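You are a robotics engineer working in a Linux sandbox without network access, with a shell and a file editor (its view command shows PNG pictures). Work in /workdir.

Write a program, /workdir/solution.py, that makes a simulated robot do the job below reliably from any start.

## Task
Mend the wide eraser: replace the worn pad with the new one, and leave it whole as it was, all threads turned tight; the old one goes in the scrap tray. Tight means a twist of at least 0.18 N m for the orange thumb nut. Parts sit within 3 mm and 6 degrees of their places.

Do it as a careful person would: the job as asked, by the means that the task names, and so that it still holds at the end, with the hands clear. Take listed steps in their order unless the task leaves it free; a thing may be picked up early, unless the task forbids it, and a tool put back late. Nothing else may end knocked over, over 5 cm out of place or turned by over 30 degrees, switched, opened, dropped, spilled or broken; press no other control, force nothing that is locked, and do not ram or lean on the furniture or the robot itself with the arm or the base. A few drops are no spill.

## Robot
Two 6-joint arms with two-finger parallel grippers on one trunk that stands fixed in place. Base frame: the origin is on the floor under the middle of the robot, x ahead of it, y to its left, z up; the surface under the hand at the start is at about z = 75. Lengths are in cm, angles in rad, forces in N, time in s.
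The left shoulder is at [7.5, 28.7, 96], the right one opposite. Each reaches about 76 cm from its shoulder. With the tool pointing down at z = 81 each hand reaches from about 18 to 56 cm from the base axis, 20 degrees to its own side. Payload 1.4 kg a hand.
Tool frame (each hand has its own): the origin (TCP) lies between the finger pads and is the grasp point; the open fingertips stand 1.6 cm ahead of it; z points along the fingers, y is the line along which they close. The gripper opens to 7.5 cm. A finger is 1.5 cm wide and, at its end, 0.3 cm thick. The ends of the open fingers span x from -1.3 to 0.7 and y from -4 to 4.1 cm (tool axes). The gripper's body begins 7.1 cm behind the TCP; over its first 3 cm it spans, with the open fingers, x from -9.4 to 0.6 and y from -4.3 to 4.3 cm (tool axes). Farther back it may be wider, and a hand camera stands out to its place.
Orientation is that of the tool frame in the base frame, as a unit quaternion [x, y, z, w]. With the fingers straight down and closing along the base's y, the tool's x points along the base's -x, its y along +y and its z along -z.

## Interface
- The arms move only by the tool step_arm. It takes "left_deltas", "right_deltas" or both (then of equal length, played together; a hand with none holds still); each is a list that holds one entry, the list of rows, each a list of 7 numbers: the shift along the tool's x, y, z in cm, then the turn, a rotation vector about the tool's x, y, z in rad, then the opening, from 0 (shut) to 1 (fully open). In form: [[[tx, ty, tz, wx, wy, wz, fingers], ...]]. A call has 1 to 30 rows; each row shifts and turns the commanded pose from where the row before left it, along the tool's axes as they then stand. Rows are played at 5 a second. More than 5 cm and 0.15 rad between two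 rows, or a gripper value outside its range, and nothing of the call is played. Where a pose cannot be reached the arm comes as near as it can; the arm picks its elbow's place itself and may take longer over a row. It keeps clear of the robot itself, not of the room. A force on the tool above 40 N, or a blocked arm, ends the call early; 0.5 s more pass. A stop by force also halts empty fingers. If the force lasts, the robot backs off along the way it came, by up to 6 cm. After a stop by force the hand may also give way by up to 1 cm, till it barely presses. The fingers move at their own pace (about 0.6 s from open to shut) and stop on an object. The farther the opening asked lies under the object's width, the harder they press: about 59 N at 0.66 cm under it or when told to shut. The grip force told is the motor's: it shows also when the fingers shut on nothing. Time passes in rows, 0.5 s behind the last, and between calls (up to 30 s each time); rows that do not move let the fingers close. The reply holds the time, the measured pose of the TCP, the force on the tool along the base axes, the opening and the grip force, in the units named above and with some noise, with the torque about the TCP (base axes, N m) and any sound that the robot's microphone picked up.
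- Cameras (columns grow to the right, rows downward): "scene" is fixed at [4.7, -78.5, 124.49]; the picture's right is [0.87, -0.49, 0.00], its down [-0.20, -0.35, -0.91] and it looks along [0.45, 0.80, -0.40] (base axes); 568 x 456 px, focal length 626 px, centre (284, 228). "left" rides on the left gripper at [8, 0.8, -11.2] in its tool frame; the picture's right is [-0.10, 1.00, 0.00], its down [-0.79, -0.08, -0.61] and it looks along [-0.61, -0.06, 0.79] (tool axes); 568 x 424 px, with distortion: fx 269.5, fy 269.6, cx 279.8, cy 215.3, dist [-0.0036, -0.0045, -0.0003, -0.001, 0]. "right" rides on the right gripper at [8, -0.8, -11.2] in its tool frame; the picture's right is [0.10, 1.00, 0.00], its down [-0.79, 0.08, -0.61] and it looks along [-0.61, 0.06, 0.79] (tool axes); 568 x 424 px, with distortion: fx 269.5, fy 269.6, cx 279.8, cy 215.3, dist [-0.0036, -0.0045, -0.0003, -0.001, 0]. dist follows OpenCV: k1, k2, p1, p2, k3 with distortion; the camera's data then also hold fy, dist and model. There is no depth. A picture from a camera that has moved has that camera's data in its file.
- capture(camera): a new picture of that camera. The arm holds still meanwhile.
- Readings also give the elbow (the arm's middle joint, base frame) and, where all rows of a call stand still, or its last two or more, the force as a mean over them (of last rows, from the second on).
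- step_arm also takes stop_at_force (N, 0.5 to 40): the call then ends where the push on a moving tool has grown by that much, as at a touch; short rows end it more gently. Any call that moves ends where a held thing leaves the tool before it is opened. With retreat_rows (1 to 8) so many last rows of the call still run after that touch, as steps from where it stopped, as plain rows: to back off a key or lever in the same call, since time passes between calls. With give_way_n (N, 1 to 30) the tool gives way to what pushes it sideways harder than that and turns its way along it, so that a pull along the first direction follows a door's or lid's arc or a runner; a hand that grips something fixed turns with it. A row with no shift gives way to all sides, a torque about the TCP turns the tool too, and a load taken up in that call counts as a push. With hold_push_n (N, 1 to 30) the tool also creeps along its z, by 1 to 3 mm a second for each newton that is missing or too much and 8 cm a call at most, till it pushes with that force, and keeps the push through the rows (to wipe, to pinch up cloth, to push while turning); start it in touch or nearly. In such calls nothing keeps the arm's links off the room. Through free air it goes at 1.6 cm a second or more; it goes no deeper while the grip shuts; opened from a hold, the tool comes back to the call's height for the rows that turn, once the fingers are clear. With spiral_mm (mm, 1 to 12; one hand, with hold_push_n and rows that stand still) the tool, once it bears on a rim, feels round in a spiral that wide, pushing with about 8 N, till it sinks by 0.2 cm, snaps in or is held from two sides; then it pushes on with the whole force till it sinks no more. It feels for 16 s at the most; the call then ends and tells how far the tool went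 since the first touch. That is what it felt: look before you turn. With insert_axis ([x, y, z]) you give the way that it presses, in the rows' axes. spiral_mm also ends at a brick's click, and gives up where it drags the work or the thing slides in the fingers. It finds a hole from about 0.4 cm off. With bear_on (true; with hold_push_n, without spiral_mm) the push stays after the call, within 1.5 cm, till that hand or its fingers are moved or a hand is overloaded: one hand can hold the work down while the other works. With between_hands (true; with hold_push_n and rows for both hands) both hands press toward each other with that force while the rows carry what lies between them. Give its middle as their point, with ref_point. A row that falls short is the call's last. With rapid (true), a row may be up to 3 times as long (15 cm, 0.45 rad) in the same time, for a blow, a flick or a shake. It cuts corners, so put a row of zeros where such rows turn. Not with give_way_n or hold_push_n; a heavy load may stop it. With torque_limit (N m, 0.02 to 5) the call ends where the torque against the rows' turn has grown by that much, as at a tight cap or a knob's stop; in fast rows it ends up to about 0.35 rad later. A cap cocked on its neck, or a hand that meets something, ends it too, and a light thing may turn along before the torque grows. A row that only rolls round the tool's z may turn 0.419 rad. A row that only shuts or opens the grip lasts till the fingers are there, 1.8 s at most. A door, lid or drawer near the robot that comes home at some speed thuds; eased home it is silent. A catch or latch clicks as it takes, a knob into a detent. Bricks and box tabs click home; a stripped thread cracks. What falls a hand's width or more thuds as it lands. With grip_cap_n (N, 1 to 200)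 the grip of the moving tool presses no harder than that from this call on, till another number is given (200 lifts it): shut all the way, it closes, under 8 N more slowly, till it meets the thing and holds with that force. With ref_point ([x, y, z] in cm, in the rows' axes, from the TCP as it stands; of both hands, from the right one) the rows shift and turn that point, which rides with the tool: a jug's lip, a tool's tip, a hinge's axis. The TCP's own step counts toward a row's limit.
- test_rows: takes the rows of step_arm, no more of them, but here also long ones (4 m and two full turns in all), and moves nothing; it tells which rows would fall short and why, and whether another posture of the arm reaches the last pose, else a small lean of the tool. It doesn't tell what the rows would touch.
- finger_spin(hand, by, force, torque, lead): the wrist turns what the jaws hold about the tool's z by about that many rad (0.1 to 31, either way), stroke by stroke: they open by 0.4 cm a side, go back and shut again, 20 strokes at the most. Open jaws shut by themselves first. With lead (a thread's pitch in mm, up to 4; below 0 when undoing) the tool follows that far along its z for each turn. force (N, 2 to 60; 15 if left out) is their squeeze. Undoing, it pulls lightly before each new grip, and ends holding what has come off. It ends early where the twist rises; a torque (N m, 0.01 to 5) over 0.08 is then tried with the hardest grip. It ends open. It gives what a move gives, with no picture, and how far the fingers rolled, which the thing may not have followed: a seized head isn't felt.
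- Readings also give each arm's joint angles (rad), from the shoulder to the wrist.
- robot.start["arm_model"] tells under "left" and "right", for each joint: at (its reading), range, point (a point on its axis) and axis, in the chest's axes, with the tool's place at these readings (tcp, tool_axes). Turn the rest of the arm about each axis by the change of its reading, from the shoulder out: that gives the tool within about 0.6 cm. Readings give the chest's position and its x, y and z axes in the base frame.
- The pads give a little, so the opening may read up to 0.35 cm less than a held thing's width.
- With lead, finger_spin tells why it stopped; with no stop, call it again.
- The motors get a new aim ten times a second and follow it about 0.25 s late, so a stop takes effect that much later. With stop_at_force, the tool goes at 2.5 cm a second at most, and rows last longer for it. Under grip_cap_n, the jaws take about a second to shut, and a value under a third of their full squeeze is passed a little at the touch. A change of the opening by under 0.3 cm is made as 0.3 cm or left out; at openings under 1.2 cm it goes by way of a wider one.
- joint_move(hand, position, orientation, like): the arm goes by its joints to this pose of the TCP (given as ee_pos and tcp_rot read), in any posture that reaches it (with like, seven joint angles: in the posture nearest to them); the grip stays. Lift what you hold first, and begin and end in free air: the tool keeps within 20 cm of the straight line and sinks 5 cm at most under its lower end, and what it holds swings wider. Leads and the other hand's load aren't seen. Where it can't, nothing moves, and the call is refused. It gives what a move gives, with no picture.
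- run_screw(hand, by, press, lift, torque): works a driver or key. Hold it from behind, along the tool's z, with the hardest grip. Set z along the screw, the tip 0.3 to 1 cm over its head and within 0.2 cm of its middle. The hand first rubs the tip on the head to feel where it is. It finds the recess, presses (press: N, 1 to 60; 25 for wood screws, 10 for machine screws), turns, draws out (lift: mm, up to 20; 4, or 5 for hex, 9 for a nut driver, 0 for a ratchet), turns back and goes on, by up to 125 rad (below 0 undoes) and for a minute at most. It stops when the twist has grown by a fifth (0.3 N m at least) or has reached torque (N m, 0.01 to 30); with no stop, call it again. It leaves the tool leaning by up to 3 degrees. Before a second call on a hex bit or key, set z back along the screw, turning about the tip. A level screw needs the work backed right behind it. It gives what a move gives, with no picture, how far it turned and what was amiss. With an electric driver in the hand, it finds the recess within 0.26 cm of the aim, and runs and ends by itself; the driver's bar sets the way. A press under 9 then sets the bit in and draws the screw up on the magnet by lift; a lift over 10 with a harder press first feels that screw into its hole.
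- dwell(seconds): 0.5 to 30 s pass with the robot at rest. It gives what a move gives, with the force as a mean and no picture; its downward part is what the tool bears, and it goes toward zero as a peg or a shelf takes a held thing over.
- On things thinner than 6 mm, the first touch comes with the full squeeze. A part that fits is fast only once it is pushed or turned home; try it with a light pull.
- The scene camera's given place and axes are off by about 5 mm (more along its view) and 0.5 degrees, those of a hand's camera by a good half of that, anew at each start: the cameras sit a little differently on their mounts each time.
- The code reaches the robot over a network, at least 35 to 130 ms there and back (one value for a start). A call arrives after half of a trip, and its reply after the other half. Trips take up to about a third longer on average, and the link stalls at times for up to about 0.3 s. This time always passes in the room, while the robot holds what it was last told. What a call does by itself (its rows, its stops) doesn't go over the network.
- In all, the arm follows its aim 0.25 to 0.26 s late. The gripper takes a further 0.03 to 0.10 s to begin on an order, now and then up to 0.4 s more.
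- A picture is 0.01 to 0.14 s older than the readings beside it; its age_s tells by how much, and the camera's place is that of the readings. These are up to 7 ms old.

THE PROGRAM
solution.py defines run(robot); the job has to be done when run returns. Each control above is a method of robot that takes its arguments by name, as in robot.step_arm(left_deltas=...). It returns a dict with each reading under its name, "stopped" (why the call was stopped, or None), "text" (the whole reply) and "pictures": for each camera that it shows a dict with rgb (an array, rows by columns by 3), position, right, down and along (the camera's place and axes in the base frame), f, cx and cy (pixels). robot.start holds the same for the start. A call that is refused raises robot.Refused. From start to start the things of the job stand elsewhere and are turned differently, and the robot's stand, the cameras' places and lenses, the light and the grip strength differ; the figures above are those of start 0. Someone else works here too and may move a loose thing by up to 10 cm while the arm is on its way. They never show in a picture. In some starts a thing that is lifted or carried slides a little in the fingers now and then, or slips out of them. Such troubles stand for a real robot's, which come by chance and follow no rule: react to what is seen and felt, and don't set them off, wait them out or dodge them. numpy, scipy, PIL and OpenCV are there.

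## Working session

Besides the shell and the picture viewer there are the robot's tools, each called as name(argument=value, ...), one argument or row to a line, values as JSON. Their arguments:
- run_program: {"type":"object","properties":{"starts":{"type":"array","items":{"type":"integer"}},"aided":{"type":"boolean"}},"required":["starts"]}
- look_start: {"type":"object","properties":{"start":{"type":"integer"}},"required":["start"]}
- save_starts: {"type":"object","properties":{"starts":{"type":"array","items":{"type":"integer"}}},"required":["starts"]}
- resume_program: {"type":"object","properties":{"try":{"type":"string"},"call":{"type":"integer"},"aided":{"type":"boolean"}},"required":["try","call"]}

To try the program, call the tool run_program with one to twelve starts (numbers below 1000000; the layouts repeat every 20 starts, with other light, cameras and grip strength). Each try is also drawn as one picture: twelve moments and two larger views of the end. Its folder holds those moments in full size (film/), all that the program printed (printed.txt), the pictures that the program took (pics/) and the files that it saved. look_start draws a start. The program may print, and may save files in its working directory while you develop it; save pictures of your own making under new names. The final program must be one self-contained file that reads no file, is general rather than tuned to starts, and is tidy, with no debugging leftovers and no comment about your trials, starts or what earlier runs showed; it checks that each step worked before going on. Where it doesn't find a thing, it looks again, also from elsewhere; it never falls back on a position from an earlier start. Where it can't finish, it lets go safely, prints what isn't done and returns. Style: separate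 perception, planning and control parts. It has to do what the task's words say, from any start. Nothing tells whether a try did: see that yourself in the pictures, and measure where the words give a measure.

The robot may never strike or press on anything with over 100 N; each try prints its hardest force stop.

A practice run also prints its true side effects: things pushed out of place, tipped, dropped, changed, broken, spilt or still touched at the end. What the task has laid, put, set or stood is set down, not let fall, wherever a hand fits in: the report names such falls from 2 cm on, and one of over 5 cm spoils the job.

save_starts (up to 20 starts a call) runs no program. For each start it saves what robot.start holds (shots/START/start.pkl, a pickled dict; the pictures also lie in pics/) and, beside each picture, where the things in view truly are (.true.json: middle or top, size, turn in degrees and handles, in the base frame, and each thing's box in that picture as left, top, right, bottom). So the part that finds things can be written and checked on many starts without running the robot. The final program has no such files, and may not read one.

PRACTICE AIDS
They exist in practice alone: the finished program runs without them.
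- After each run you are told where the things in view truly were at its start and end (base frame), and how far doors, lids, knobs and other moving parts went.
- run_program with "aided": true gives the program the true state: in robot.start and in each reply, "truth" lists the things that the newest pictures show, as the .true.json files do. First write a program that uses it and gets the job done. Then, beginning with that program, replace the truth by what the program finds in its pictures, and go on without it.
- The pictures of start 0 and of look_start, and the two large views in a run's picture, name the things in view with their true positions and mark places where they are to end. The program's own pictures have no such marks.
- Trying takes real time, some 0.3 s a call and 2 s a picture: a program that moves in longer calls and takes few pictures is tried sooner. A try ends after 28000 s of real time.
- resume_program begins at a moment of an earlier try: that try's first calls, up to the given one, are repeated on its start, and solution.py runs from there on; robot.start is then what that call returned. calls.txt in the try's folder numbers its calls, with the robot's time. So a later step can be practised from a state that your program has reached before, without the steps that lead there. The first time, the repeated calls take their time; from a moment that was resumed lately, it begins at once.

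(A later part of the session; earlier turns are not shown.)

```bash
cd /workdir/src; cat a_geometry.py b_solids.py b_tparts.py
```

```text
import copy
import functools
import itertools
import re
from dataclasses import dataclass

import cv2
import numpy as np
from scipy.spatial import ConvexHull
from scipy.spatial.transform import Rotation

# ======================================================================================
# Geometry: poses are 4 x 4 matrices, lengths are in cm and angles in rad
# ======================================================================================

X, Y, Z = np.eye(3)
inv = np.linalg.inv
norm = np.linalg.norm


def unit(v):
    return v / np.maximum(norm(v, axis=-1, keepdims=True), 1e-12)


def dot(a, b):
    return (a * b).sum(axis=-1)


def wrap(angle, period=2 * np.pi):
    return (angle + period / 2) % period - period / 2


def rot(vector):
    return cv2.Rodrigues(np.asarray(vector, float))[0]


def rotvec(matrix):
    return Rotation.from_matrix(matrix[:3, :3]).as_rotvec()


def pose(position=(0, 0, 0), rotation=None):
    matrix = np.eye(4)
    matrix[:3, 3] = position
    if rotation is not None:
        matrix[:3, :3] = rotation
    return matrix


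def shift(x=0.0, y=0.0, z=0.0):
    return pose((x, y, z))


def turn(vector):
    return pose(rotation=rot(vector))


def flat(x, y, z, yaw=0.0):
    """The pose of something that stands upright."""
    return pose((x, y, z), rot(Z * yaw))


def raised(matrix, height):
    return shift(z=height) @ matrix


def place_of(matrix):
    return matrix[..., :3, 3].copy()


def yaw_of(matrix):
    return np.arctan2(matrix[1, 0], matrix[0, 0])


def tilt_of(matrix):
    return np.arccos(np.clip(matrix[2, 2], -1, 1))


def apply(matrix, points):
    """Points moved by a pose, or by each of a stack of poses."""
    return np.asarray(points, float) @ matrix[..., :3, :3].swapaxes(-1, -2) + matrix[..., None, :3, 3]


def to_twist(matrix):
    return np.concatenate([matrix[:3, 3], rotvec(matrix)])


def from_twist(twist):
    return pose(twist[:3], rot(twist[3:]))


def between(start, end, share):
    """The pose that lies a share of the way from start to end."""
    return start @ from_twist(share * to_twist(inv(start) @ end))


def doubt_of(sideways, upward, tilt, yaw):
    """The covariance of a pose, as a twist in its own frame."""
    return np.diag(np.square([sideways, sideways, upward, tilt, tilt, yaw]))


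def carried(doubt, placed):
    """A frame's doubt as that of a second frame, which is placed in the first."""
    back = inv(placed)
    slopes = np.kron(np.eye(2), back[:3, :3])
    slopes[:3, 3:] = np.cross(place_of(back), back[:3, :3].T).T
    return slopes @ doubt @ slopes.T


# ======================================================================================
# Perception: solids, their outlines and what they hide
# ======================================================================================

COLOURS = {
    "board": (0.86, 1.03, 1.00), "blue": (0.22, 0.55, 1.35), "orange": (1.60, 0.62, 0.16),
    "brass": (1.25, 1.00, 0.28), "red": (1.60, 0.20, 0.20), "steel": (1.00, 1.00, 1.04),
    "felt": (1.00, 1.00, 0.96), "worn": (0.95, 0.92, 1.15), "plate": (0.98, 0.97, 1.06),
    "finger": (1.00, 1.00, 1.00), "unknown": (1.00, 1.00, 1.00),
}
MATERIALS = list(COLOURS)
VIVID = ["blue", "orange", "red", "brass"]
SAMPLE_STEP = 0.25


def along_line(start, end, step=SAMPLE_STEP, margin=0.1):
    """Points on a straight edge, and its direction at each."""
    length = norm(end - start)
    count = max(1, int((length - 2 * margin) / step))
    share = (margin + (np.arange(count) + 0.5) / count * (length - 2 * margin)) / length
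    return start + np.outer(share, end - start), np.tile((end - start) / length, (count, 1))


def joined(edges):
    if not edges:
        return np.zeros((0, 3)), np.zeros((0, 3))
    return np.vstack([e[0] for e in edges]), np.vstack([e[1] for e in edges])


class Solid:
    """A convex shape given by its planes, less the hollows that are cut from it."""

    def __init__(self, material, planes, corners, hollows=()):
        self.material, self.planes, self.corners, self.hollows = material, planes, corners, hollows
        self.middle = (corners.min(axis=0) + corners.max(axis=0)) / 2
        self.bound = norm(corners - self.middle, axis=1).max()

    def span(self, eye, ways, swell=0.0):
        """Where rays enter and leave the convex shape."""
        slope = ways @ self.planes[:, :3].T
        crossing = (self.planes[:, 3] + swell - self.planes[:, :3] @ eye) / np.where(slope == 0, 1e-9, slope)
        return np.where(slope < 0, crossing, -np.inf).max(axis=1), np.where(slope >= 0, crossing, np.inf).min(axis=1)

    def depths(self, eye, ways):
        """How far rays go before they meet the solid."""
        depths, toward = np.full(len(ways), np.inf), self.middle - eye
        near = np.flatnonzero((ways @ toward) ** 2 > toward @ toward - self.bound ** 2)
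        if len(near):
            enter, leave = self.span(eye, ways[near])
            for hollow in self.hollows:
                opens, closes = hollow.span(eye, ways[near], 0.003)
                enter = np.where((opens <= enter) & (enter < closes), closes, enter)
            depths[near] = np.where((enter < leave) & (enter > 0), enter, np.inf)
        return depths

    def gaps(self, points):
        """Roughly how far points lie outside the convex shape."""
        return (points @ self.planes[:, :3].T - self.planes[:, 3]).max(axis=1)

    def outline(self, eye):
        return joined([])


def hull(corners):
    """A shape that only hides things and stands in the way."""
    return Solid("unknown", np.unique(ConvexHull(corners).equations.round(5), axis=0) * [1, 1, 1, -1], corners)


class Box(Solid):
    """An upright box; with rounded edges only its silhouette counts as outline."""

    def __init__(self, material, length, width, foot, top, x=0.0, rounding=0.0, hollows=()):
        middle, half = np.array([x, 0.0, (foot + top) / 2]), np.array([length, width, top - foot]) / 2
        core, self.rounding = half - rounding, rounding
        normals = [sign * axis for axis in np.eye(3) for sign in (1, -1)]
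        if rounding:
            normals += [unit(a + b) for a, b in itertools.combinations(normals, 2) if a @ b == 0]
        normals = np.array(normals)
        planes = np.column_stack([normals, normals @ middle + np.abs(normals) @ core + rounding])
        super().__init__(material, planes, middle + half * list(itertools.product((1, -1), repeat=3)), hollows)
        self.edges = []
        for k, sign_a, sign_b in itertools.product(range(3), (1, -1), (1, -1)):
            along, a, b = np.roll(np.eye(3), -k, axis=0) * [[1], [sign_a], [sign_b]]
            centre = middle + (a + b) * core
            self.edges.append((a, b, centre, *along_line(centre - along * core, centre + along * core)))
        self.rims = joined([edge[3:] for edge in self.edges if not edge[4][0, 2]])

    def outline(self, eye):
        edges = [hollow.rims for hollow in self.hollows]
        for a, b, centre, points, tangents in self.edges:
            ahead, aside = (eye - centre) @ a, (eye - centre) @ b
            facing = int(ahead > self.rounding) + int(aside > self.rounding)
            if facing == 1 or (facing == 2 and not self.rounding):
                outward = (aside * a - ahead * b) * np.sign(aside - ahead) / np.hypot(ahead, aside)
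                edges.append((points + self.rounding * outward, tangents))
        return joined(edges)


class Cylinder(Solid):
    """An upright cylinder."""

    def __init__(self, material, radius, foot, top, x=0.0, hollows=()):
        self.radius, self.foot, self.top, self.axis = radius, foot, top, x * X
        sides, self.spokes = self.fan(16), self.fan(int(np.clip(radius * 40, 12, 52)))
        planes = np.vstack([np.column_stack([sides, sides @ self.axis + radius * 0.99]), [*Z, top], [*-Z, -foot]])
        corners = np.vstack([self.ring(sides, height)[0] for height in (foot, top)])
        super().__init__(material, planes, corners, hollows)
        self.rims = joined([self.ring(self.spokes, height) for height in (foot, top)])

    @staticmethod
    def fan(count):
        angles = np.arange(count) * 2 * np.pi / count
        return np.column_stack([np.cos(angles), np.sin(angles), np.zeros(count)])

    def ring(self, spokes, height):
        return self.axis + self.radius * spokes + Z * height, spokes[:, [1, 0, 2]] * [-1, 1, 0]

    def outline(self, eye):
        offset = (eye - self.axis) * [1, 1, 0]
        near = self.spokes @ offset > self.radius
        edges = [hollow.rims for hollow in self.hollows]
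        edges += [self.ring(self.spokes[near | (eye[2] > self.top)], self.top),
                  self.ring(self.spokes[near | (eye[2] < self.foot)], self.foot)]
        if norm(offset) > self.radius and self.top - self.foot > 0.5:
            for sign in (1, -1):
                spoke = rot(Z * sign * np.arccos(self.radius / norm(offset))) @ unit(offset)
                limb = self.axis + self.radius * spoke
                edges.append(along_line(limb + Z * self.foot, limb + Z * self.top, 0.16, 0.05))
        return joined(edges)


def cast(bodies, rays):
    """How far rays from the camera go to each solid of bodies, given as (solids, pose) pairs."""
    depths = []
    for solids, placed in bodies:
        eye, ways = place_of(inv(placed)), rays @ placed[:3, :3]
        depths += [solid.depths(eye, ways) for solid in solids]
    return np.array(depths)


# ======================================================================================
# Perception: the things of the job, each with its origin in the middle of its underside
# ======================================================================================

BOARD_Z, BOARD_SIZE = 75.9, (76.0, 32.0)
STUD_X, STUD_TOP, PAD_PITCH = 10.0, 5.8, 4.7
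PAD_SEAT, FRAME_SEAT, WASHER_SEAT, NUT_SEAT, NUT_FREE = 2.2, 2.6, 3.4, 4.2, 4.8
THREAD_PITCH = 0.1
TRAY_FLOOR = 0.4
FULL_OPENING = 7.5
POCKETS = (-PAD_PITCH, 0.0, PAD_PITCH)
STUDS = (-STUD_X, STUD_X)


def body_solids():
    pockets = [Box("blue", 4.1, 4.96, PAD_SEAT - 0.1, FRAME_SEAT, x) for x in POCKETS]
    label = Box("unknown", 9.4, 6.06, 0.0, 1.7)
    return [Box("blue", 23.55, 5.98, 0.1, PAD_SEAT, rounding=0.27), label,
            Box("blue", 14.1, 5.5, PAD_SEAT - 0.1, FRAME_SEAT, hollows=pockets),
            *[Cylinder("blue", 0.9, PAD_SEAT, FRAME_SEAT, x) for x in STUDS],
            *[Cylinder("steel", 0.3, FRAME_SEAT, STUD_TOP - 0.07, x) for x in STUDS]]


def pad_solids(felt, x=0.0, z=0.0):
    return [Box("plate", 4.0, 4.8, z, z + 0.42, x), Box(felt, 3.22, 3.8, z + 0.4, z + 2.98, x)]


def frame_solids(x=0.0, z=0.0):
    windows = [Box("steel", 3.35, 3.95, z, z + 0.8, x + along) for along in POCKETS]
    holes = [Cylinder("steel", 0.39, z, z + 0.8, x + along) for along in STUDS]
    return [Box("steel", 23.24, 5.35, z, z + 0.8, x, hollows=windows + holes)]


def washer_solids(x=0.0, z=0.0):
    return [Cylinder("brass", 1.073, z, z + 0.79, x, [Cylinder("brass", 0.37, z, z + 0.79, x)])]


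def nut_solids(x=0.0, z=0.0):
    return [Cylinder("orange", radius, z + foot, z + top, x, [Cylinder("orange", 0.3, z + foot, z + top, x)])
            for radius, foot, top in ((1.293, 0.44, 1.5), (0.95, 0.0, 0.44))]


def tray_solids():
    return [Box("red", 15.0, 13.0, 0.0, 3.0, hollows=[Box("red", 14.0, 12.0, TRAY_FLOOR, 3.0)])]


@dataclass(frozen=True)
class Kind:
    """What a thing looks like and how it is gripped."""
    name: str
    build: object
    size: tuple
    shades: tuple
    symmetry: float
    across: float = 0.0
    tip_height: float = 0.0
    squeeze: float = 0.0
    crosswise: float = 0.0

    @functools.lru_cache(maxsize=None)
    def solids(self, *shifted):
        return self.build(*shifted)

    @property
    def round(self):
        return self.symmetry < 1

    def width_in(self, grip):
        return self.crosswise if self.crosswise and abs(grip[0, 1]) > 0.7 else self.across


BODY = Kind("eraser", body_solids, (23.6, 6.0, 2.6), ("blue", "orange", "worn"), np.pi)
TRAY = Kind("scrap tray", tray_solids, (15.0, 13.0, 3.0), ("red",), np.pi)
NEW_PAD = Kind("new pad", functools.partial(pad_solids, "felt"), (4.0, 4.8, 3.1), ("grey",), np.pi, 3.85, 1.1, 15.0, 3.27)
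WORN_PAD = Kind("worn pad", functools.partial(pad_solids, "worn"), (4.0, 4.8, 3.1), ("worn", "grey"), np.pi, 3.85, 1.1, 15.0, 3.27)
FRAME = Kind("frame", frame_solids, (23.2, 5.3, 0.8), ("grey",), np.pi, 5.3, 0.1, 200.0)
WASHER = Kind("washer", washer_solids, (2.2, 2.2, 0.8), ("brass", "wood"), np.pi / 12, 2.2, 0.1, 20.0)
NUT = Kind("nut", nut_solids, (2.6, 2.6, 1.5), ("orange",), np.pi / 12, 2.6, 0.4, 25.0)

FINGER_EDGE = np.array([(0.72, 2.29, -5.05), (0.67, 1.51, -3.05), (0.64, 0.69, -0.95), (0.64, 0.49, 0.35),
                        (0.64, 0.26, 1.53), (0.64, 0.0, 1.53), (-0.45, 0.0, 1.53), (-1.56, 0.0, 0.35),
                        (-2.80, 0.0, -1.55), (-3.88, 0.0, -3.25)])


def finger_outline(opening):
    """The fingers' silhouette as their own camera sees it, in the tool's frame."""
    edges = []
    for side in (1, -1):
        corners = (FINGER_EDGE + Y * opening / 2) * [1, side, 1]
        edges += [along_line(a, b, min(0.25, norm(b - a) / 3), 0.03) for a, b in zip(corners, corners[1:])]
    points, tangents = joined(edges)
    return Outline(points, tangents, np.full((len(points), 2), MATERIALS.index("finger")))


@functools.lru_cache(maxsize=None)
def gripper_solids(opening):
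    """What a gripper hides, with a little to spare, in the tool's frame."""
    tip = [(0.75, -0.05, 1.7), (0.75, 0.38, 1.7), (-0.6, -0.05, 1.7), (-0.6, 0.38, 1.7), (-1.7, -0.05, 0.35),
           (0.75, -0.05, -1.0), (0.75, 0.8, -1.0), (-2.6, -0.05, -1.0)]
    wing = [(0.75, -0.05, -0.9), (0.75, 0.8, -0.9), (-2.5, -0.05, -0.9), (0.9, 2.5, -5.2), (1.0, 2.5, -6.4),
            (1.0, -0.05, -6.4), (-6.2, -0.05, -6.4)]
    fingers = [hull((np.array(corners) + Y * opening / 2) * [1, side, 1]) for corners in (tip, wing) for side in (1, -1)]
    return [*fingers, Box("unknown", 10.6, 9.0, -24.0, -5.7, x=-4.3)]
```

```bash
cd /workdir/src; cat c_fit.py d_search.py
```

```text
# ======================================================================================
# Perception: pictures and their colours
# ======================================================================================


def tint_of(colours):
    """Red and blue against green, as logarithms: shadows hardly change it."""
    logs = np.log(np.asarray(colours, np.float32))
    return logs[..., ::2] - logs[..., 1:2]


SHADES = {"board": (0.0, 0.0), "grey": (0.125, 0.03), "worn": (0.24, 0.30), "wood": (0.33, -0.55),
          "blue": (-0.22, 0.38), "orange": (1.05, -1.05), "brass": (0.42, -1.0), "red": (1.45, 0.05)}


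class View:
    """A picture with its lens, the place that is read for its camera, and its colour cast."""

    def __init__(self, picture, board_tint=None):
        self.rgb = picture["rgb"].astype(np.float32)
        self.focal = np.array([picture["f"], picture.get("fy", picture["f"])], float)
        self.centre = np.array([picture["cx"], picture["cy"]], float) - 0.5
        self.lens = np.array(picture.get("dist", np.zeros(5)), float)
        self.size = np.array(self.rgb.shape[1::-1])
        axes = np.column_stack([picture["right"], picture["down"], picture["along"]])
        self.camera = pose(picture["position"], Rotation.from_matrix(axes).as_matrix())
        self.blurred = cv2.GaussianBlur(self.rgb, (0, 0), 1.3) + 1
        self.board_tint = self.find_board_tint(board_tint)
        red, blue = np.exp(self.board_tint - tint_of(COLOURS["board"]))
        self.smooth = cv2.GaussianBlur(self.rgb, (0, 0), 0.7) / np.float32([red, 1, blue])

    def find_board_tint(self, earlier):
        """The board is the greenest of the large pale areas in front of the robot."""
        pixels = np.mgrid[2:self.size[0]:5, 2:self.size[1]:5].reshape(2, -1).T
        colours, ground = self.blurred[pixels[:, 1], pixels[:, 0]], self.on_level(self.camera, pixels, BOARD_Z)
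        tints = tint_of(colours)
        tints = tints[(colours[:, 1] > 25) & (colours[:, 1] < 235) & (norm(tints - [-0.08, 0], axis=1) < 0.3)
                      & (np.abs(ground[:, 0] - 38) < 22) & (np.abs(ground[:, 1]) < 45)]
        if earlier is not None:
            start, anchor = earlier, 40.0
        elif len(tints):
            start, anchor = tints[np.argsort(tints @ [1, 0.5])[len(tints) // 8]], 1e-6
        else:
            return tint_of(COLOURS["board"])
        tint = start
        for _ in range(6):
            weights = np.exp(-0.5 * ((tints - tint) ** 2).sum(axis=1) / 0.035 ** 2)
            tint = (weights @ tints + anchor * start) / (weights.sum() + anchor)
        return tint

    def shades(self):
        """For each pixel the number of the nearest of SHADES, or -1 where it is too dark to tell."""
        tints = tint_of(self.blurred) - np.float32(self.board_tint)
        nearest = np.argmin([((tints - np.float32(shade)) ** 2).sum(axis=2) for shade in SHADES.values()], axis=0)
        return np.where(self.blurred.max(axis=2) > 12, nearest, -1).astype(np.int8)

    def distortion(self, plane):
        k1, k2, p1, p2, k3 = self.lens
        x, y = np.clip(plane, -1.5, 1.5).T
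        r2 = x * x + y * y
        radial = r2 * (k1 + r2 * (k2 + r2 * k3))
        return np.column_stack([x * radial + 2 * p1 * x * y + p2 * (r2 + 2 * x * x),
                                y * radial + 2 * p2 * x * y + p1 * (r2 + 2 * y * y)])

    def project(self, points):
        """Pixels of points given in the camera's frame."""
        points = np.atleast_2d(points)
        plane = points[:, :2] / np.maximum(points[:, 2:], 0.1)
        return (plane + self.distortion(plane)) * self.focal + self.centre

    def rays(self, pixels):
        """Unit rays, in the camera's frame, through pixels."""
        seen = (np.atleast_2d(pixels) - self.centre) / self.focal
        plane = seen - self.distortion(seen - self.distortion(seen))
        return unit(np.column_stack([plane, np.ones(len(plane))]))

    def on_level(self, camera, pixels, height):
        """Where the rays through pixels meet a level, in the base frame."""
        ways = self.rays(pixels) @ camera[:3, :3].T
        return place_of(camera) + ways * (height - camera[2, 3]) / np.minimum(ways[:, 2:], -1e-3)

    def holds(self, pixels, margin=0):
        return np.all((pixels > margin) & (pixels < self.size - 1 - margin), axis=-1)

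    def colours(self, pixels):
        """Colours, freed of their cast, at a table of pixels."""
        pixels = pixels.astype(np.float32)
        return cv2.remap(self.smooth, pixels[..., 0], pixels[..., 1], cv2.INTER_LINEAR, borderMode=cv2.BORDER_REPLICATE)


# ======================================================================================
# Perception: fitting a shape's outline to a picture
# ======================================================================================


def edge_filters():
    """What tells an edge between two materials from a shadow's.

    Beside a vivid material it is the colour mix that is blind to the plainer one, and between
    the board and something grey it is the step in tint."""
    mixes, steps = np.zeros((len(MATERIALS), len(MATERIALS), 3)), np.zeros((len(MATERIALS), len(MATERIALS), 2))
    for (i, first), (j, second) in itertools.permutations(enumerate(MATERIALS), 2):
        ranks = [VIVID.index(m) if m in VIVID else len(VIVID) for m in (first, second)]
        if ranks[0] < ranks[1]:
            vivid, plain = unit(np.array(COLOURS[first])), unit(np.array(COLOURS[second]))
            mix = unit(vivid - (vivid @ plain) * plain)
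            mixes[i, j], mixes[j, i] = -mix, mix
        elif first == "board" and second not in VIVID:
            step = tint_of(COLOURS[second]) - tint_of(COLOURS[first])
            steps[i, j], steps[j, i] = step / (step @ step), -step / (step @ step)
    return mixes, steps


MIXES, TINT_STEPS = edge_filters()
TRUST = np.where(MIXES.any(axis=2), 1.0, np.where(TINT_STEPS.any(axis=2), 0.8, 0.4))


@dataclass
class Outline:
    """Points on the edges that should show, with the materials on their two sides."""
    points: np.ndarray
    tangents: np.ndarray
    sides: np.ndarray

    @property
    def trust(self):
        return TRUST[tuple(self.sides.T)]

    def in_picture(self, view, placed):
        pixels = view.project(apply(placed, self.points))
        ways = unit(view.project(apply(placed, self.points + 0.02 * self.tangents)) - pixels)
        return pixels, ways, ways[:, ::-1] * [1, -1]


def materials_of(bodies):
    return np.array([MATERIALS.index(solid.material) for solids, _ in bodies for solid in solids])


def visible_outline(view, solids, placed, others=()):
    """The edges of solids that neither they nor the other bodies hide."""
    edges = [solid.outline(place_of(inv(placed))) for solid in solids]
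    points, tangents = joined(edges)
    owners = np.repeat(np.arange(len(solids)), [len(e[0]) for e in edges])
    pixels, _, normals = Outline(points, tangents, None).in_picture(view, placed)
    seen = apply(placed, points)
    keep = view.holds(pixels, 4) & (seen[:, 2] > 2) & (np.abs(dot(unit(seen), tangents @ placed[:3, :3].T)) < 0.93)
    points, tangents, owners, pixels, normals, seen = (a[keep] for a in (points, tangents, owners, pixels, normals, seen))
    bodies = [(solids, placed), *others]
    materials = materials_of(bodies)
    depths = cast(bodies, view.rays(np.vstack([pixels - 1.5 * normals, pixels + 1.5 * normals])))
    first, depths = depths.argmin(axis=0).reshape(2, -1), depths.min(axis=0).reshape(2, -1)
    sides = np.where(np.isfinite(depths), materials[first], MATERIALS.index("board")).T
    own = (first == owners) & np.isfinite(depths)
    unhidden = depths > norm(seen, axis=1) * (1 - 3 / view.focal[0]) - 0.08
    shown = own.any(axis=0) & unhidden.any(axis=0) & (own | unhidden).all(axis=0)
    shown &= (sides != MATERIALS.index("unknown")).all(axis=1) & (sides != MATERIALS.index("blue")).any(axis=1)
    return Outline(points[shown], tangents[shown], sides[shown])


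def edge_candidates(view, outline, placed, reach):
    """For each outline point, where across it the picture has a fitting edge, and how clear."""
    pixels, ways, normals = outline.in_picture(view, placed)
    offsets = np.arange(-np.ceil(reach) - 3, np.ceil(reach) + 3.1, 0.5)
    line = pixels[:, None] + offsets[:, None] * normals[:, None]
    profile = sum(view.colours(line + along * ways[:, None]) for along in (-1.3, 0, 1.3)) / 3
    slope = (profile[:, 6:-2] - profile[:, 2:-6]) / 2
    level = norm(profile[:, 5:-5], axis=2)
    mixes, steps = MIXES[tuple(outline.sides.T)], TINT_STEPS[tuple(outline.sides.T)]
    by_mix, by_tint = mixes.any(axis=1)[:, None], steps.any(axis=1)[:, None]
    response = np.where(by_mix, np.einsum("ntc,nc->nt", slope, mixes), norm(slope, axis=2))
    before, here, after = response[:, :-2], np.maximum(response[:, 1:-1], 0), response[:, 2:]
    peak = (here > before) & (here >= after) & view.holds(line[:, 5:-5], 1)
    nudge = np.where(peak, 0.25 * (before - after) / np.minimum(before - 2 * here + after, -1e-6), 0)
    contrast = (here / np.where(by_mix | by_tint, 1.5 + 0.012 * level, 2.5 + 0.02 * level)) ** 3
    tints = tint_of(profile + 2)
    tinted = np.clip(0.15 + 1.8 * np.einsum("ntc,nc->nt", tints[:, 10:] - tints[:, :-10], steps), 0, 1)
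    clarity = peak * contrast / (1 + contrast) * np.where(by_tint, tinted, 1)
    rival = np.maximum((here * clarity).max(axis=1, keepdims=True), 1e-6)
    return offsets[5:-5] + nudge, clarity * np.sqrt(np.minimum(1.3 * here / rival, 1)), normals


def pixel_slopes(view, points, placed, normals):
    """How far each point moves across its edge, in pixels, for a small twist of its body."""
    seen = apply(placed, points)
    across = normals * view.focal / seen[:, 2:]
    push = np.column_stack([across, -dot(across, seen[:, :2]) / seen[:, 2]]) @ placed[:3, :3]
    return np.hstack([push, np.cross(points, push)])


def agreement(view, outline, placed):
    """For each outline point, from 0 to 1, whether the picture has its edge."""
    offsets, clarity, _ = edge_candidates(view, outline, placed, 3)
    return (clarity * np.exp(-0.5 * (offsets / 1.2) ** 2)).max(axis=1)


@dataclass
class Fit:
    """A body's pose in the camera's frame, its covariance, and how well the picture bears it out."""
    placed: np.ndarray
    doubt: np.ndarray
    score: float = 0.0
    support: float = 0.0

    @property
    def merit(self):
        return (self.score - 0.25) * self.support ** 0.3


def fit_outline(view, outline_at, guess, doubt, reach, start=None):
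    """Draw an outline onto the picture's edges.

    outline_at gives the outline for a pose, doubt the covariance of the guess as a twist in the
    body's frame, and reach how many pixels the search starts with."""
    placed, prior = guess if start is None else start, inv(doubt)
    for stage, width in enumerate([*np.geomspace(max(reach / 2, 1.0), 0.9, 1 + int(np.log2(reach) * 1.4)), 0.8]):
        if stage % 2 == 0:
            outline = outline_at(placed)
        trust = outline.trust
        if trust.sum() < 8:
            return Fit(guess, doubt)
        offsets, clarity, normals = edge_candidates(view, outline, placed, max(2.5 * width, 3))
        slopes = pixel_slopes(view, outline.points, placed, normals)
        away, step = to_twist(inv(guess) @ placed), np.zeros(6)
        for _ in range(5):
            belief = clarity * np.exp(-0.5 * ((offsets - (slopes @ step)[:, None]) / width) ** 2)
            total = belief.sum(axis=1)
            aim = (belief * offsets).sum(axis=1) / np.maximum(total, 1e-9)
            weights = trust * np.minimum(total, 1) * total / (total + 0.15)
            weights /= width * (1 + weights.sum() / 80)
            information = prior + slopes.T @ (slopes * weights[:, None])
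            step = np.linalg.solve(information, slopes.T @ (weights * aim) - prior @ away)
        placed = placed @ from_twist(step)
    votes = agreement(view, outline, placed)
    return Fit(placed, inv(information), votes @ trust / trust.sum(), trust.sum())


def fit_body(view, solids, guess, doubt, reach, others=(), start=None):
    """Fit solids to the picture while other bodies, as (solids, pose) pairs, may hide them."""
    return fit_outline(view, lambda placed: visible_outline(view, solids, placed, others), guess, doubt, reach, start)


# ======================================================================================
# Perception: searching a picture for a thing
# ======================================================================================

CELL = 0.5
GRID_X, GRID_Y = np.arange(8.0, 72.0, CELL), np.arange(-62.0, 62.0, CELL)
GRID = np.stack([*np.meshgrid(GRID_X, GRID_Y), np.full((len(GRID_Y), len(GRID_X)), BOARD_Z)], axis=-1)


def seen_from_above(view, camera, height, others=()):
    """A map of the shades that show on a level over the board; -1 where it is hidden."""
    seen = apply(inv(camera), GRID.reshape(-1, 3) + Z * height)
    pixels = view.project(seen)
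    shown = np.flatnonzero(view.holds(pixels, 1) & (seen[:, 2] > 2))
    if others:
        shown = shown[cast(others, unit(seen[shown])).min(axis=0) > norm(seen[shown], axis=1) + 0.2]
    shades = np.full(len(seen), -1)
    shades[shown] = view.shades[tuple(np.round(pixels[shown, ::-1]).astype(int).T)]
    return shades.reshape(GRID.shape[:2])


def is_shade(shades, *names):
    return np.isin(shades, [list(SHADES).index(name) for name in names])


def beyond(size, yaw, rounded=False):
    """A small map of how far each cell lies outside a thing in its middle."""
    count = int(np.hypot(size[0] + 4, size[1] + 4) / 2 / CELL)
    cells = np.mgrid[-count:count + 1, -count:count + 1][::-1].transpose(1, 2, 0) * CELL @ rot(Z * yaw)[:2, :2]
    return norm(cells, axis=2) - size[0] / 2 if rounded else (np.abs(cells) - np.array(size[:2]) / 2).max(axis=2)


def footprint(kind, yaw):
    """Weights for the cells that a thing surely covers, and for those just round it."""
    outside = beyond(kind.size, yaw, kind.round)
    inner, ring = np.clip(0.5 - (outside + 0.3) / CELL, 0, 1), (outside > 0.3) & (outside < 1.6)
    return inner / inner.sum(), ring / ring.sum()


def summed(evidence, weights):
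    return cv2.filter2D(np.float32(evidence), -1, np.float32(weights), borderType=cv2.BORDER_CONSTANT)


def peaks(scores, yaws, apart, count, least):
    """Upright poses at the highest of scores, which has one map for each yaw."""
    places = []
    while len(places) < count and scores.max() > least:
        turned, row, column = np.unravel_index(scores.argmax(), scores.shape)
        places.append(flat(*GRID[row, column], yaws[turned]))
        scores[:, norm(GRID - GRID[row, column], axis=2) < apart] = least
    return places


def likely_places(view, camera, kind, others=(), count=3):
    """Upright poses on the board at which the picture's colours suggest a thing, the best first."""
    levels = np.array([seen_from_above(view, camera, share * kind.size[2], others) for share in (0.2, 0.85)])
    bare = is_shade(levels, "board").any(axis=0)
    own = is_shade(levels, *kind.shades).any(axis=0) & ~bare
    inside = 1.0 * own - 0.7 * bare
    if kind is BODY:
        inside += 0.5 * is_shade(levels, "grey").all(axis=0)
    yaws = [0.0] if kind.round else np.linspace(0, np.pi, 6 if kind.size[0] < 10 else 24, endpoint=False)
    shapes = [footprint(kind, yaw) for yaw in yaws]
    scores = [summed(inside, inner) + summed(1.0 * bare - own, ring) - 2 * (summed(own, inner) < 0.05) for inner, ring in shapes]
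    return peaks(np.array(scores), yaws, 0.6 * kind.size[1], count, 0.45)


def board_place(evidence):
    """The board's pose from a map that is positive where it showed and negative where the desk did."""
    yaws = np.radians(np.arange(-150, -29, 2))
    scores = [summed(evidence, np.clip(0.5 - beyond(BOARD_SIZE, yaw) / CELL, 0, 1)) for yaw in yaws]
    return peaks(np.array(scores), yaws, 1.0, 1, -np.inf)[0]


def best_fit(view, solids, guess, doubt, others, enough=0.62, tries=8, start=None):
    """Fit solids from the guess, and while that is poor, from other poses that its doubt allows."""
    middle = guess if start is None else start
    corners = np.vstack([solid.corners for solid in solids])[::5]
    slopes = np.vstack([pixel_slopes(view, corners, middle, np.tile(way, (len(corners), 1))) for way in np.eye(2)])
    scatter = np.sqrt(np.median(((slopes @ doubt) * slopes).sum(axis=1)))
    reach = float(np.clip(3 * scatter, 4, 16))
    best = fit_body(view, solids, guess, doubt, reach, others, middle)
    jolts = np.random.default_rng(0).multivariate_normal(np.zeros(6), doubt * min(1.5, (9 / scatter) ** 2), tries)
    for jolt in jolts:
        if best.score > enough or not best.support:
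            break
        fit = fit_body(view, solids, guess, doubt, max(reach / 2, 4), others, middle @ from_twist(jolt))
        if fit.merit > best.merit:
            best = fit
    return best
```

```bash
cd /workdir/src; cat e_kinematics.py f_world.py
```

```text
# ======================================================================================
# Perception: where the hands truly are
# ======================================================================================

SIDES = {"left": 1, "right": -1}
JOINT_RANGE = np.array([[-2.583, 3.019], [-1.536, 2.059], [0.035, 3.054], [-1.536, 1.536],
                        [0.035, 3.107], [-2.059, 2.059]])
SHOULDER_OUT, UPPER_ARM, FOREARM, FOREARM_BEND, WRIST_LINK = 2.0, 26.4, 25.224, 0.2402, 7.4
WRIST_TO_TCP = np.array([4.4, 0.0, 16.63])


def arm_base(side):
    return np.array([6.0, 30.0 * SIDES[side], 96.0])


def arm_chain(side, joints):
    """The places of shoulder, elbow, forearm's end and wrist, and the tool's pose."""
    sign = SIDES[side]
    swivel = rot(Z * -sign * joints[0])
    pitches = np.cumsum(joints[1:4]) - [0, FOREARM_BEND, 0]
    links = [SHOULDER_OUT * X] + [length * np.array([np.sin(pitch), 0, np.cos(pitch)])
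                                  for length, pitch in zip((UPPER_ARM, FOREARM, WRIST_LINK), pitches)]
    points = arm_base(side) + np.cumsum(links, axis=0) @ swivel.T
    axes = swivel @ rot(Y * pitches[2]) @ rot(X * sign * (np.pi / 2 - joints[4])) @ rot(Z * -sign * joints[5])
    return points, pose(points[3] + axes @ WRIST_TO_TCP, axes)


def tool_at(side, joints):
    return arm_chain(side, joints)[1]


def joints_for(side, tool):
    """The joint angles for a tool pose or a stack of them, and the length that the arm has to spare."""
    sign = SIDES[side]
    wrist = place_of(tool) - tool[..., :3, :3] @ WRIST_TO_TCP - arm_base(side)
    outward = unit(wrist * [1, 1, 0])
    leftward = outward[..., [1, 0, 2]] * [-1, 1, 0]
    ahead, aside, along = (tool[..., :3, k] for k in range(3))
    pitch = np.arctan2(dot(along, outward), along[..., 2]) % (2 * np.pi)
    out = dot(wrist, outward) - SHOULDER_OUT - WRIST_LINK * np.sin(pitch)
    up = wrist[..., 2] - WRIST_LINK * np.cos(pitch)
    bend = np.arccos(np.clip((out ** 2 + up ** 2 - UPPER_ARM ** 2 - FOREARM ** 2) / (2 * UPPER_ARM * FOREARM), -1, 1))
    shoulder = np.arctan2(out, up) - np.arctan2(FOREARM * np.sin(bend), UPPER_ARM + FOREARM * np.cos(bend))
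    elbow = bend + FOREARM_BEND
    level = np.cos(pitch)[..., None] * outward - np.sin(pitch)[..., None] * Z
    joints = [-sign * np.arctan2(outward[..., 1], outward[..., 0]), shoulder, elbow, pitch - shoulder - elbow,
              np.arccos(np.clip(-sign * dot(along, leftward), -1, 1)), sign * np.arctan2(dot(aside, level), dot(ahead, level))]
    return np.stack(joints, axis=-1), UPPER_ARM + FOREARM - np.hypot(out, up)


class Estimate:
    """A Kalman filter for how each arm differs from its readings and for the eraser's place.

    An arm has joint offsets, sag at shoulder and elbow, a shift of its foot, and a small rest
    that holds only near the pose at which it was last seen."""

    ARM_DOUBT = np.array([0.02, 0.02, 0.025, 0.06, 0.05, 0.06, 0.012, 0.012, 1.2, 1.0, 0.6,
                          0.09, 0.09, 0.09, 0.003, 0.003, 0.002])
    OFFSETS, SAG, FOOT, REST = slice(0, 6), slice(6, 8), slice(8, 11), slice(11, 17)
    ERASER = slice(34, 37)

    def __init__(self):
        self.state = np.zeros(37)
        self.doubt = np.diag(np.square([*self.ARM_DOUBT, *self.ARM_DOUBT, 50.0, 50.0, 3.0]))
        self.last_seen = {}

    def restore(self, other):
        self.state, self.doubt = other.state.copy(), other.doubt.copy()

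    def slots(self, side):
        return np.arange(17) + (0 if side == "left" else 17)

    def joint_errors(self, arm, joints):
        forearm = FOREARM * np.sin(joints[..., 1] + joints[..., 2] - FOREARM_BEND)
        levers = np.stack([UPPER_ARM * np.sin(joints[..., 1]) + forearm - 35, forearm - 24], axis=-1) / 35
        return arm[self.OFFSETS] + (arm[self.SAG] * levers) @ np.eye(6)[1:3]

    def true_tool(self, side, reading, state=None):
        arm = (self.state if state is None else state)[self.slots(side)]
        joints = joints_for(side, reading)[0]
        return (pose(arm[self.FOOT]) @ tool_at(side, joints + self.joint_errors(arm, joints))
                @ from_twist(arm[self.REST]))

    def true_joints(self, side, tool):
        """The joint readings at which the tool is truly at a pose, and the arm's spare length."""
        arm = self.state[self.slots(side)]
        joints, spare = joints_for(side, pose(-arm[self.FOOT]) @ tool @ inv(from_twist(arm[self.REST])))
        return joints - self.joint_errors(arm, joints - self.joint_errors(arm, joints)), spare

    def eraser(self, state=None):
        x, y, yaw = (self.state if state is None else state)[self.ERASER]
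        return flat(x, y, BOARD_Z, yaw)

    def set_eraser(self, placed, sideways, yaw):
        self.state[self.ERASER] = placed[0, 3], placed[1, 3], yaw_of(placed)
        self.doubt[self.ERASER, :] = self.doubt[:, self.ERASER] = 0
        self.loosen_eraser(sideways, yaw)

    def loosen_eraser(self, sideways, yaw):
        self.doubt[self.ERASER, self.ERASER] += np.diag(np.square([sideways, sideways, yaw]))

    def age(self, side, reading):
        """Let the arm's small rest fade with the way that it has come since it was last seen."""
        way = to_twist(inv(self.last_seen.get(side, reading)) @ reading)
        self.last_seen[side] = reading
        kept = 0.97 * np.exp(-np.hypot(norm(way[:3]) / 15, norm(way[3:]) / 1.2) ** 1.5)
        rest = self.slots(side)[self.REST]
        self.state[rest] *= kept
        self.doubt[rest, :] *= kept
        self.doubt[:, rest] *= kept
        self.doubt[rest, rest] += (1 - kept ** 2) * self.ARM_DOUBT[self.REST] ** 2

    def linearise(self, predict):
        """A pose that follows from the state, with the slopes of its twist."""
        expected = predict(self.state)
        moved = inv(expected) @ np.array([predict(state) for state in self.state + 1e-6 * np.eye(len(self.state))])
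        return expected, np.array([*place_of(moved).T, moved[:, 2, 1], moved[:, 0, 2], moved[:, 1, 0]]) / 1e-6

    def absorb(self, slopes, expected_doubt, change, remaining_doubt):
        gain = self.doubt @ slopes.T @ inv(expected_doubt)
        self.state = self.state + gain @ change
        self.doubt = self.doubt - gain @ (expected_doubt - remaining_doubt) @ gain.T
        self.doubt = (self.doubt + self.doubt.T) / 2

    def tie_to_reading(self, side, reading):
        """Take in that the fingertips lie within some millimetres of where they are read."""
        expected, slopes = self.linearise(lambda state: self.true_tool(side, reading, state))
        slopes = slopes[:3]
        before = slopes @ self.doubt @ slopes.T
        after = inv(inv(before) + np.eye(3) / 0.6 ** 2)
        self.absorb(slopes, before, after @ place_of(inv(expected) @ reading) / 0.6 ** 2, after)


# ======================================================================================
# Perception: what is known of the room
# ======================================================================================


class Link:
    """The way to the robot; it keeps the newest readings."""

    def __init__(self, robot):
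        self.robot, self.reply = robot, robot.start

    def call(self, control, **arguments):
        self.reply = getattr(self.robot, control)(**arguments)
        return self.reply

    def ask(self, control, **arguments):
        return getattr(self.robot, control)(**arguments)["text"]

    def picture(self, camera):
        return self.robot.capture(camera=camera)["pictures"][camera]

    def read(self, side, name):
        return self.reply[f"{side}_{name}"]

    def reading(self, side):
        return pose(self.read(side, "ee_pos"), Rotation.from_quat(self.read(side, "tcp_rot")).as_matrix())


@dataclass(eq=False)
class Thing:
    """A thing with its pose on what holds it: the eraser, the board, a hand, or None if unknown."""
    kind: Kind
    seat: np.ndarray = None
    holder: str = None
    placed: np.ndarray = None
    doubt: np.ndarray = None

    def put(self, holder, placed, doubt=None):
        self.holder, self.placed, self.doubt = holder, placed, doubt

    def seated(self):
        self.put("eraser", self.seat)
        return self


@dataclass
class Match:
    """A fit together with what the estimate had expected of it."""
    fit: Fit
    guess: np.ndarray
    slopes: np.ndarray
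    doubt: np.ndarray


ON_BOARD = doubt_of(0.5, 0.03, 0.004, 0.06)
JUST_FOUND = doubt_of(1.0, 0.03, 0.004, 0.25)
IN_JAWS = np.diag(np.square([0.15, 0.03, 0.13, 0.005, 0.015, 0.005]))
SLID_IN_JAWS = np.diag(np.square([0.35, 0.03, 0.5, 0.005, 0.12, 0.005]))
PINCH = shift(z=1.1)


class World:
    """Follows the hands, the eraser and its parts through the pictures."""

    def __init__(self, link):
        self.link, self.estimate = link, Estimate()
        self.nuts = [Thing(NUT, shift(x, 0, NUT_SEAT)).seated() for x in STUDS]
        self.washers = [Thing(WASHER, shift(x, 0, WASHER_SEAT)).seated() for x in STUDS]
        self.outer_pads = [Thing(NEW_PAD, shift(x, 0, PAD_SEAT)).seated() for x in POCKETS[::2]]
        self.frame = Thing(FRAME, shift(z=FRAME_SEAT)).seated()
        self.worn_pad, self.new_pad = Thing(WORN_PAD, shift(z=PAD_SEAT)).seated(), Thing(NEW_PAD, shift(z=PAD_SEAT))
        self.tray = Thing(TRAY)
        self.things = [*self.nuts, *self.washers, *self.outer_pads, self.frame, self.worn_pad, self.new_pad, self.tray]
        self.board, self.ground = None, np.zeros(GRID.shape[:2])
        self.eraser_known = self.eraser_in_view = False
        self.tints, self.mounts, self.grasps = {}, {}, {}
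        self.view = self.eye = None
        for side in SIDES:
            self.estimate.tie_to_reading(side, link.reading(side))
            self.mounts[side] = self.find_mount(side)

    def find_mount(self, side):
        """Where a camera truly sits on its hand, from how it sees the fingers."""
        view = self.develop(side, self.link.reply["pictures"][side])
        told = inv(self.link.reading(side)) @ view.camera
        outline = finger_outline(self.link.read(side, "opening"))
        fit = fit_outline(view, lambda _: outline, inv(told), carried(doubt_of(0.3, 0.3, 0.004, 0.004), inv(told)), 20)
        return inv(fit.placed) if fit.score > 0.5 else told

    def develop(self, camera, picture):
        self.view, self.eye = View(picture, self.tints.get(camera)), camera
        self.tints.setdefault(camera, self.view.board_tint)
        return self.view

    def tool(self, side, state=None):
        return self.estimate.true_tool(side, self.link.reading(side), state)

    def camera(self, state=None):
        """The true pose of the camera that took the newest picture."""
        return self.tool(self.eye, state) @ self.mounts[self.eye] if self.eye in SIDES else self.view.camera

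    @property
    def eraser(self):
        return self.estimate.eraser()

    def held_by(self, side):
        return next((thing for thing in self.things if thing.holder == side), None)

    def pose_of(self, thing):
        if thing.holder in SIDES:
            return self.tool(thing.holder) @ thing.placed
        return self.eraser @ thing.placed if thing.holder == "eraser" else thing.placed

    def lose(self, thing):
        """It is no longer known where a thing is, only where it last was."""
        thing.put(None, self.pose_of(thing))

    def eraser_solids(self, without=()):
        parts = [thing for thing in self.things if thing.holder == "eraser" and thing not in without]
        return BODY.solids() + [solid for part in parts for solid in part.kind.solids(*part.placed[[0, 2], 3].round(1))]

    def bodies(self, without=(), hands=True):
        """All that is known to be there, as (solids, pose) pairs."""
        bodies = [(thing.kind.solids(), self.pose_of(thing)) for thing in self.things
                  if thing not in without and (thing.holder == "board" or hands and thing.holder in SIDES)]
        if self.eraser_known and BODY not in without:
            bodies.append((self.eraser_solids(without), self.eraser))
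        if hands:
            bodies += [(gripper_solids(round(self.link.read(side, "opening"), 1)), self.tool(side)) for side in SIDES]
        return bodies

    def hiding(self, *without):
        """What may hide a thing in the newest picture, in its camera's frame."""
        back = inv(self.camera())
        return [(solids, back @ placed) for solids, placed in self.bodies(without)]

    def match(self, solids, place, doubt, others, **options):
        """Fit solids that should lie at place(state), give or take doubt."""
        guess, slopes = self.estimate.linearise(lambda state: inv(self.camera(state)) @ place(state))
        doubt = doubt + slopes @ self.estimate.doubt @ slopes.T
        if self.eye not in SIDES:
            doubt = doubt + doubt_of(0.8, 0.6, 0.01, 0.01)
        return Match(best_fit(self.view, solids, guess, doubt, others, **options), guess, slopes, doubt)

    def take_in(self, match):
        self.estimate.absorb(match.slopes, match.doubt, to_twist(inv(match.guess) @ match.fit.placed), match.fit.doubt)

    def look(self, camera):
        """Take a picture and learn from it where the hand, what it holds and the eraser are."""
        self.study(camera, self.link.picture(camera))

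    def study(self, camera, picture):
        self.develop(camera, picture)
        if camera in SIDES:
            self.estimate.age(camera, self.link.reading(camera))
            self.follow_held()
        self.eraser_in_view = self.follow_eraser() if self.eraser_known else self.find_eraser()

    def follow_eraser(self):
        """Tells whether the eraser shows; if it is not quite where it was, it is sought more widely."""
        self.estimate.loosen_eraser(0.02, 0.001)
        solids, others = self.eraser_solids(), self.hiding(BODY)
        match = self.match(solids, self.estimate.eraser, 1e-8 * np.eye(6), others, tries=4)
        if match.fit.support < 30:
            return False
        if match.fit.score < 0.56 and match.fit.support > 90:
            before = copy.deepcopy(self.estimate)
            self.estimate.loosen_eraser(0.7, 0.06)
            wider = self.match(solids, self.estimate.eraser, 1e-8 * np.eye(6), others, tries=12)
            if wider.fit.score > max(match.fit.score + 0.08, 0.5) and wider.fit.support > 70:
                match = wider
            else:
                self.estimate.restore(before)
        if match.fit.score < 0.42:
            return self.find_eraser()
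        self.take_in(match)
        return True

    def find_eraser(self):
        solids, others, before = self.eraser_solids(), self.hiding(BODY), copy.deepcopy(self.estimate)
        found = []
        for place in likely_places(self.view, self.camera(), BODY, others, 2):
            for along in (0.0, -2.0, 2.0):
                half_turns = np.round((yaw_of(before.eraser()) - yaw_of(place)) / np.pi)
                self.estimate.set_eraser(place @ flat(along, 0, 0, np.pi * half_turns), 1.5, 0.1)
                match = self.match(solids, self.estimate.eraser, 1e-8 * np.eye(6), others, tries=4)
                if match.fit.score > 0.6 and match.fit.support > 120:
                    self.take_in(match)
                    found.append((match.fit.merit, copy.deepcopy(self.estimate)))
                self.estimate.restore(before)
        if found:
            self.estimate.restore(max(found, key=lambda entry: entry[0])[1])
            self.estimate.loosen_eraser(0.3, 0.01)
            self.eraser_known = True
        return bool(found)

    def grasped(self, thing, side, grip):
        """The jaws have centred and squared a thing, which was to be gripped with the tool at grip."""
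        off = to_twist(inv(self.tool(side) @ PINCH) @ self.pose_of(thing) @ grip @ PINCH) * [1, 0, 1, 0, 1, 0]
        self.grasps[side] = PINCH @ from_twist(off) @ inv(grip @ PINCH)
        thing.put(side, self.grasps[side])

    def follow_held(self):
        thing, mount = self.held_by(self.eye), self.mounts[self.eye]
        if thing is None:
            return
        grasp, others = self.grasps[self.eye], self.hiding(thing)
        firm, slid = (carried(doubt, inv(PINCH) @ grasp) for doubt in (IN_JAWS, SLID_IN_JAWS))
        fit = best_fit(self.view, thing.kind.solids(), inv(mount) @ grasp, firm, others, tries=3)
        off = to_twist(inv(grasp) @ mount @ fit.placed)
        if fit.score < 0.55 or off @ inv(firm) @ off > 9:
            wider = best_fit(self.view, thing.kind.solids(), inv(mount) @ grasp, slid, others, 0.7, 14)
            if wider.score > max(fit.score + 0.04, 0.52):
                fit, self.grasps[self.eye] = wider, mount @ wider.placed
        if fit.score > 0.42:
            thing.placed = mount @ fit.placed

    def follow(self, thing):
        """Find a loose thing in the newest picture: where it was, or else anywhere on the board."""
        others = self.hiding(thing)
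        if thing.holder == "board" and self.settle_on(thing, [thing.placed], thing.doubt, others, 0.55):
            return True
        places = [place for place in likely_places(self.view, self.camera(), thing.kind, others)
                  if self.board is None or self.over_edge(place_of(place)) < 1]
        turns = (0.0,) if thing.kind.round or thing.kind is FRAME else (0.0, np.pi / 2)
        return self.settle_on(thing, [place @ turn(Z * by) for place in places for by in turns], JUST_FOUND, others, 0.6)

    def settle_on(self, thing, places, doubt, others, least):
        """Take the best fit of a thing near one of places, if it is good enough."""
        matches = [self.match(thing.kind.solids(), lambda _, place=place: place, doubt, others, tries=4) for place in places]
        matches = [match for match in matches if match.fit.score > least and match.fit.support > 14 + thing.kind.size[0] * 4]
        if not matches:
            return False
        match = max(matches, key=lambda match: match.fit.merit)
        if thing.kind is not TRAY:
            self.take_in(match)
        seen = self.camera() @ match.fit.placed
        yaw = yaw_of(seen)
        if thing.holder == "board":
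            yaw = yaw_of(thing.placed) + (0 if thing.kind.round else wrap(yaw - yaw_of(thing.placed), np.pi))
        thing.put("board", flat(*seen[:2, 3], self.floor_under(thing, seen), yaw), ON_BOARD)
        return True

    def floor_under(self, thing, placed):
        inside = thing is not self.tray and self.tray.holder and (np.abs((inv(self.tray.placed) @ placed)[:2, 3]) < (7, 6)).all()
        return BOARD_Z + TRAY_FLOOR if inside else BOARD_Z

    def in_tray(self, thing):
        return thing.holder == "board" and self.floor_under(thing, thing.placed) > BOARD_Z

    def offset_from_seat(self, thing):
        """How a part that should be on the eraser lies against its place, or None if it does not show there."""
        fit = self.match(thing.kind.solids(), lambda state: self.estimate.eraser(state) @ thing.placed,
                         doubt_of(0.15, 0.2, 0.05, 0.04), self.hiding(thing), enough=0.75).fit
        if fit.score < 0.5 or fit.support < 12:
            return None
        return inv(self.eraser @ thing.placed) @ self.camera() @ fit.placed

    def map_board(self):
        shades = seen_from_above(self.view, self.camera(), 0.0, self.hiding())
        self.ground += 1.0 * is_shade(shades, "board") - is_shade(shades, "wood") - 0.3 * is_shade(shades, "grey")
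        self.board = board_place(np.clip(self.ground, -1, 1))

    def over_edge(self, points):
        """How far points lie outside the board."""
        return (np.abs(apply(inv(self.board), points)[..., :2]) - np.array(BOARD_SIZE) / 2).max(axis=-1)
```

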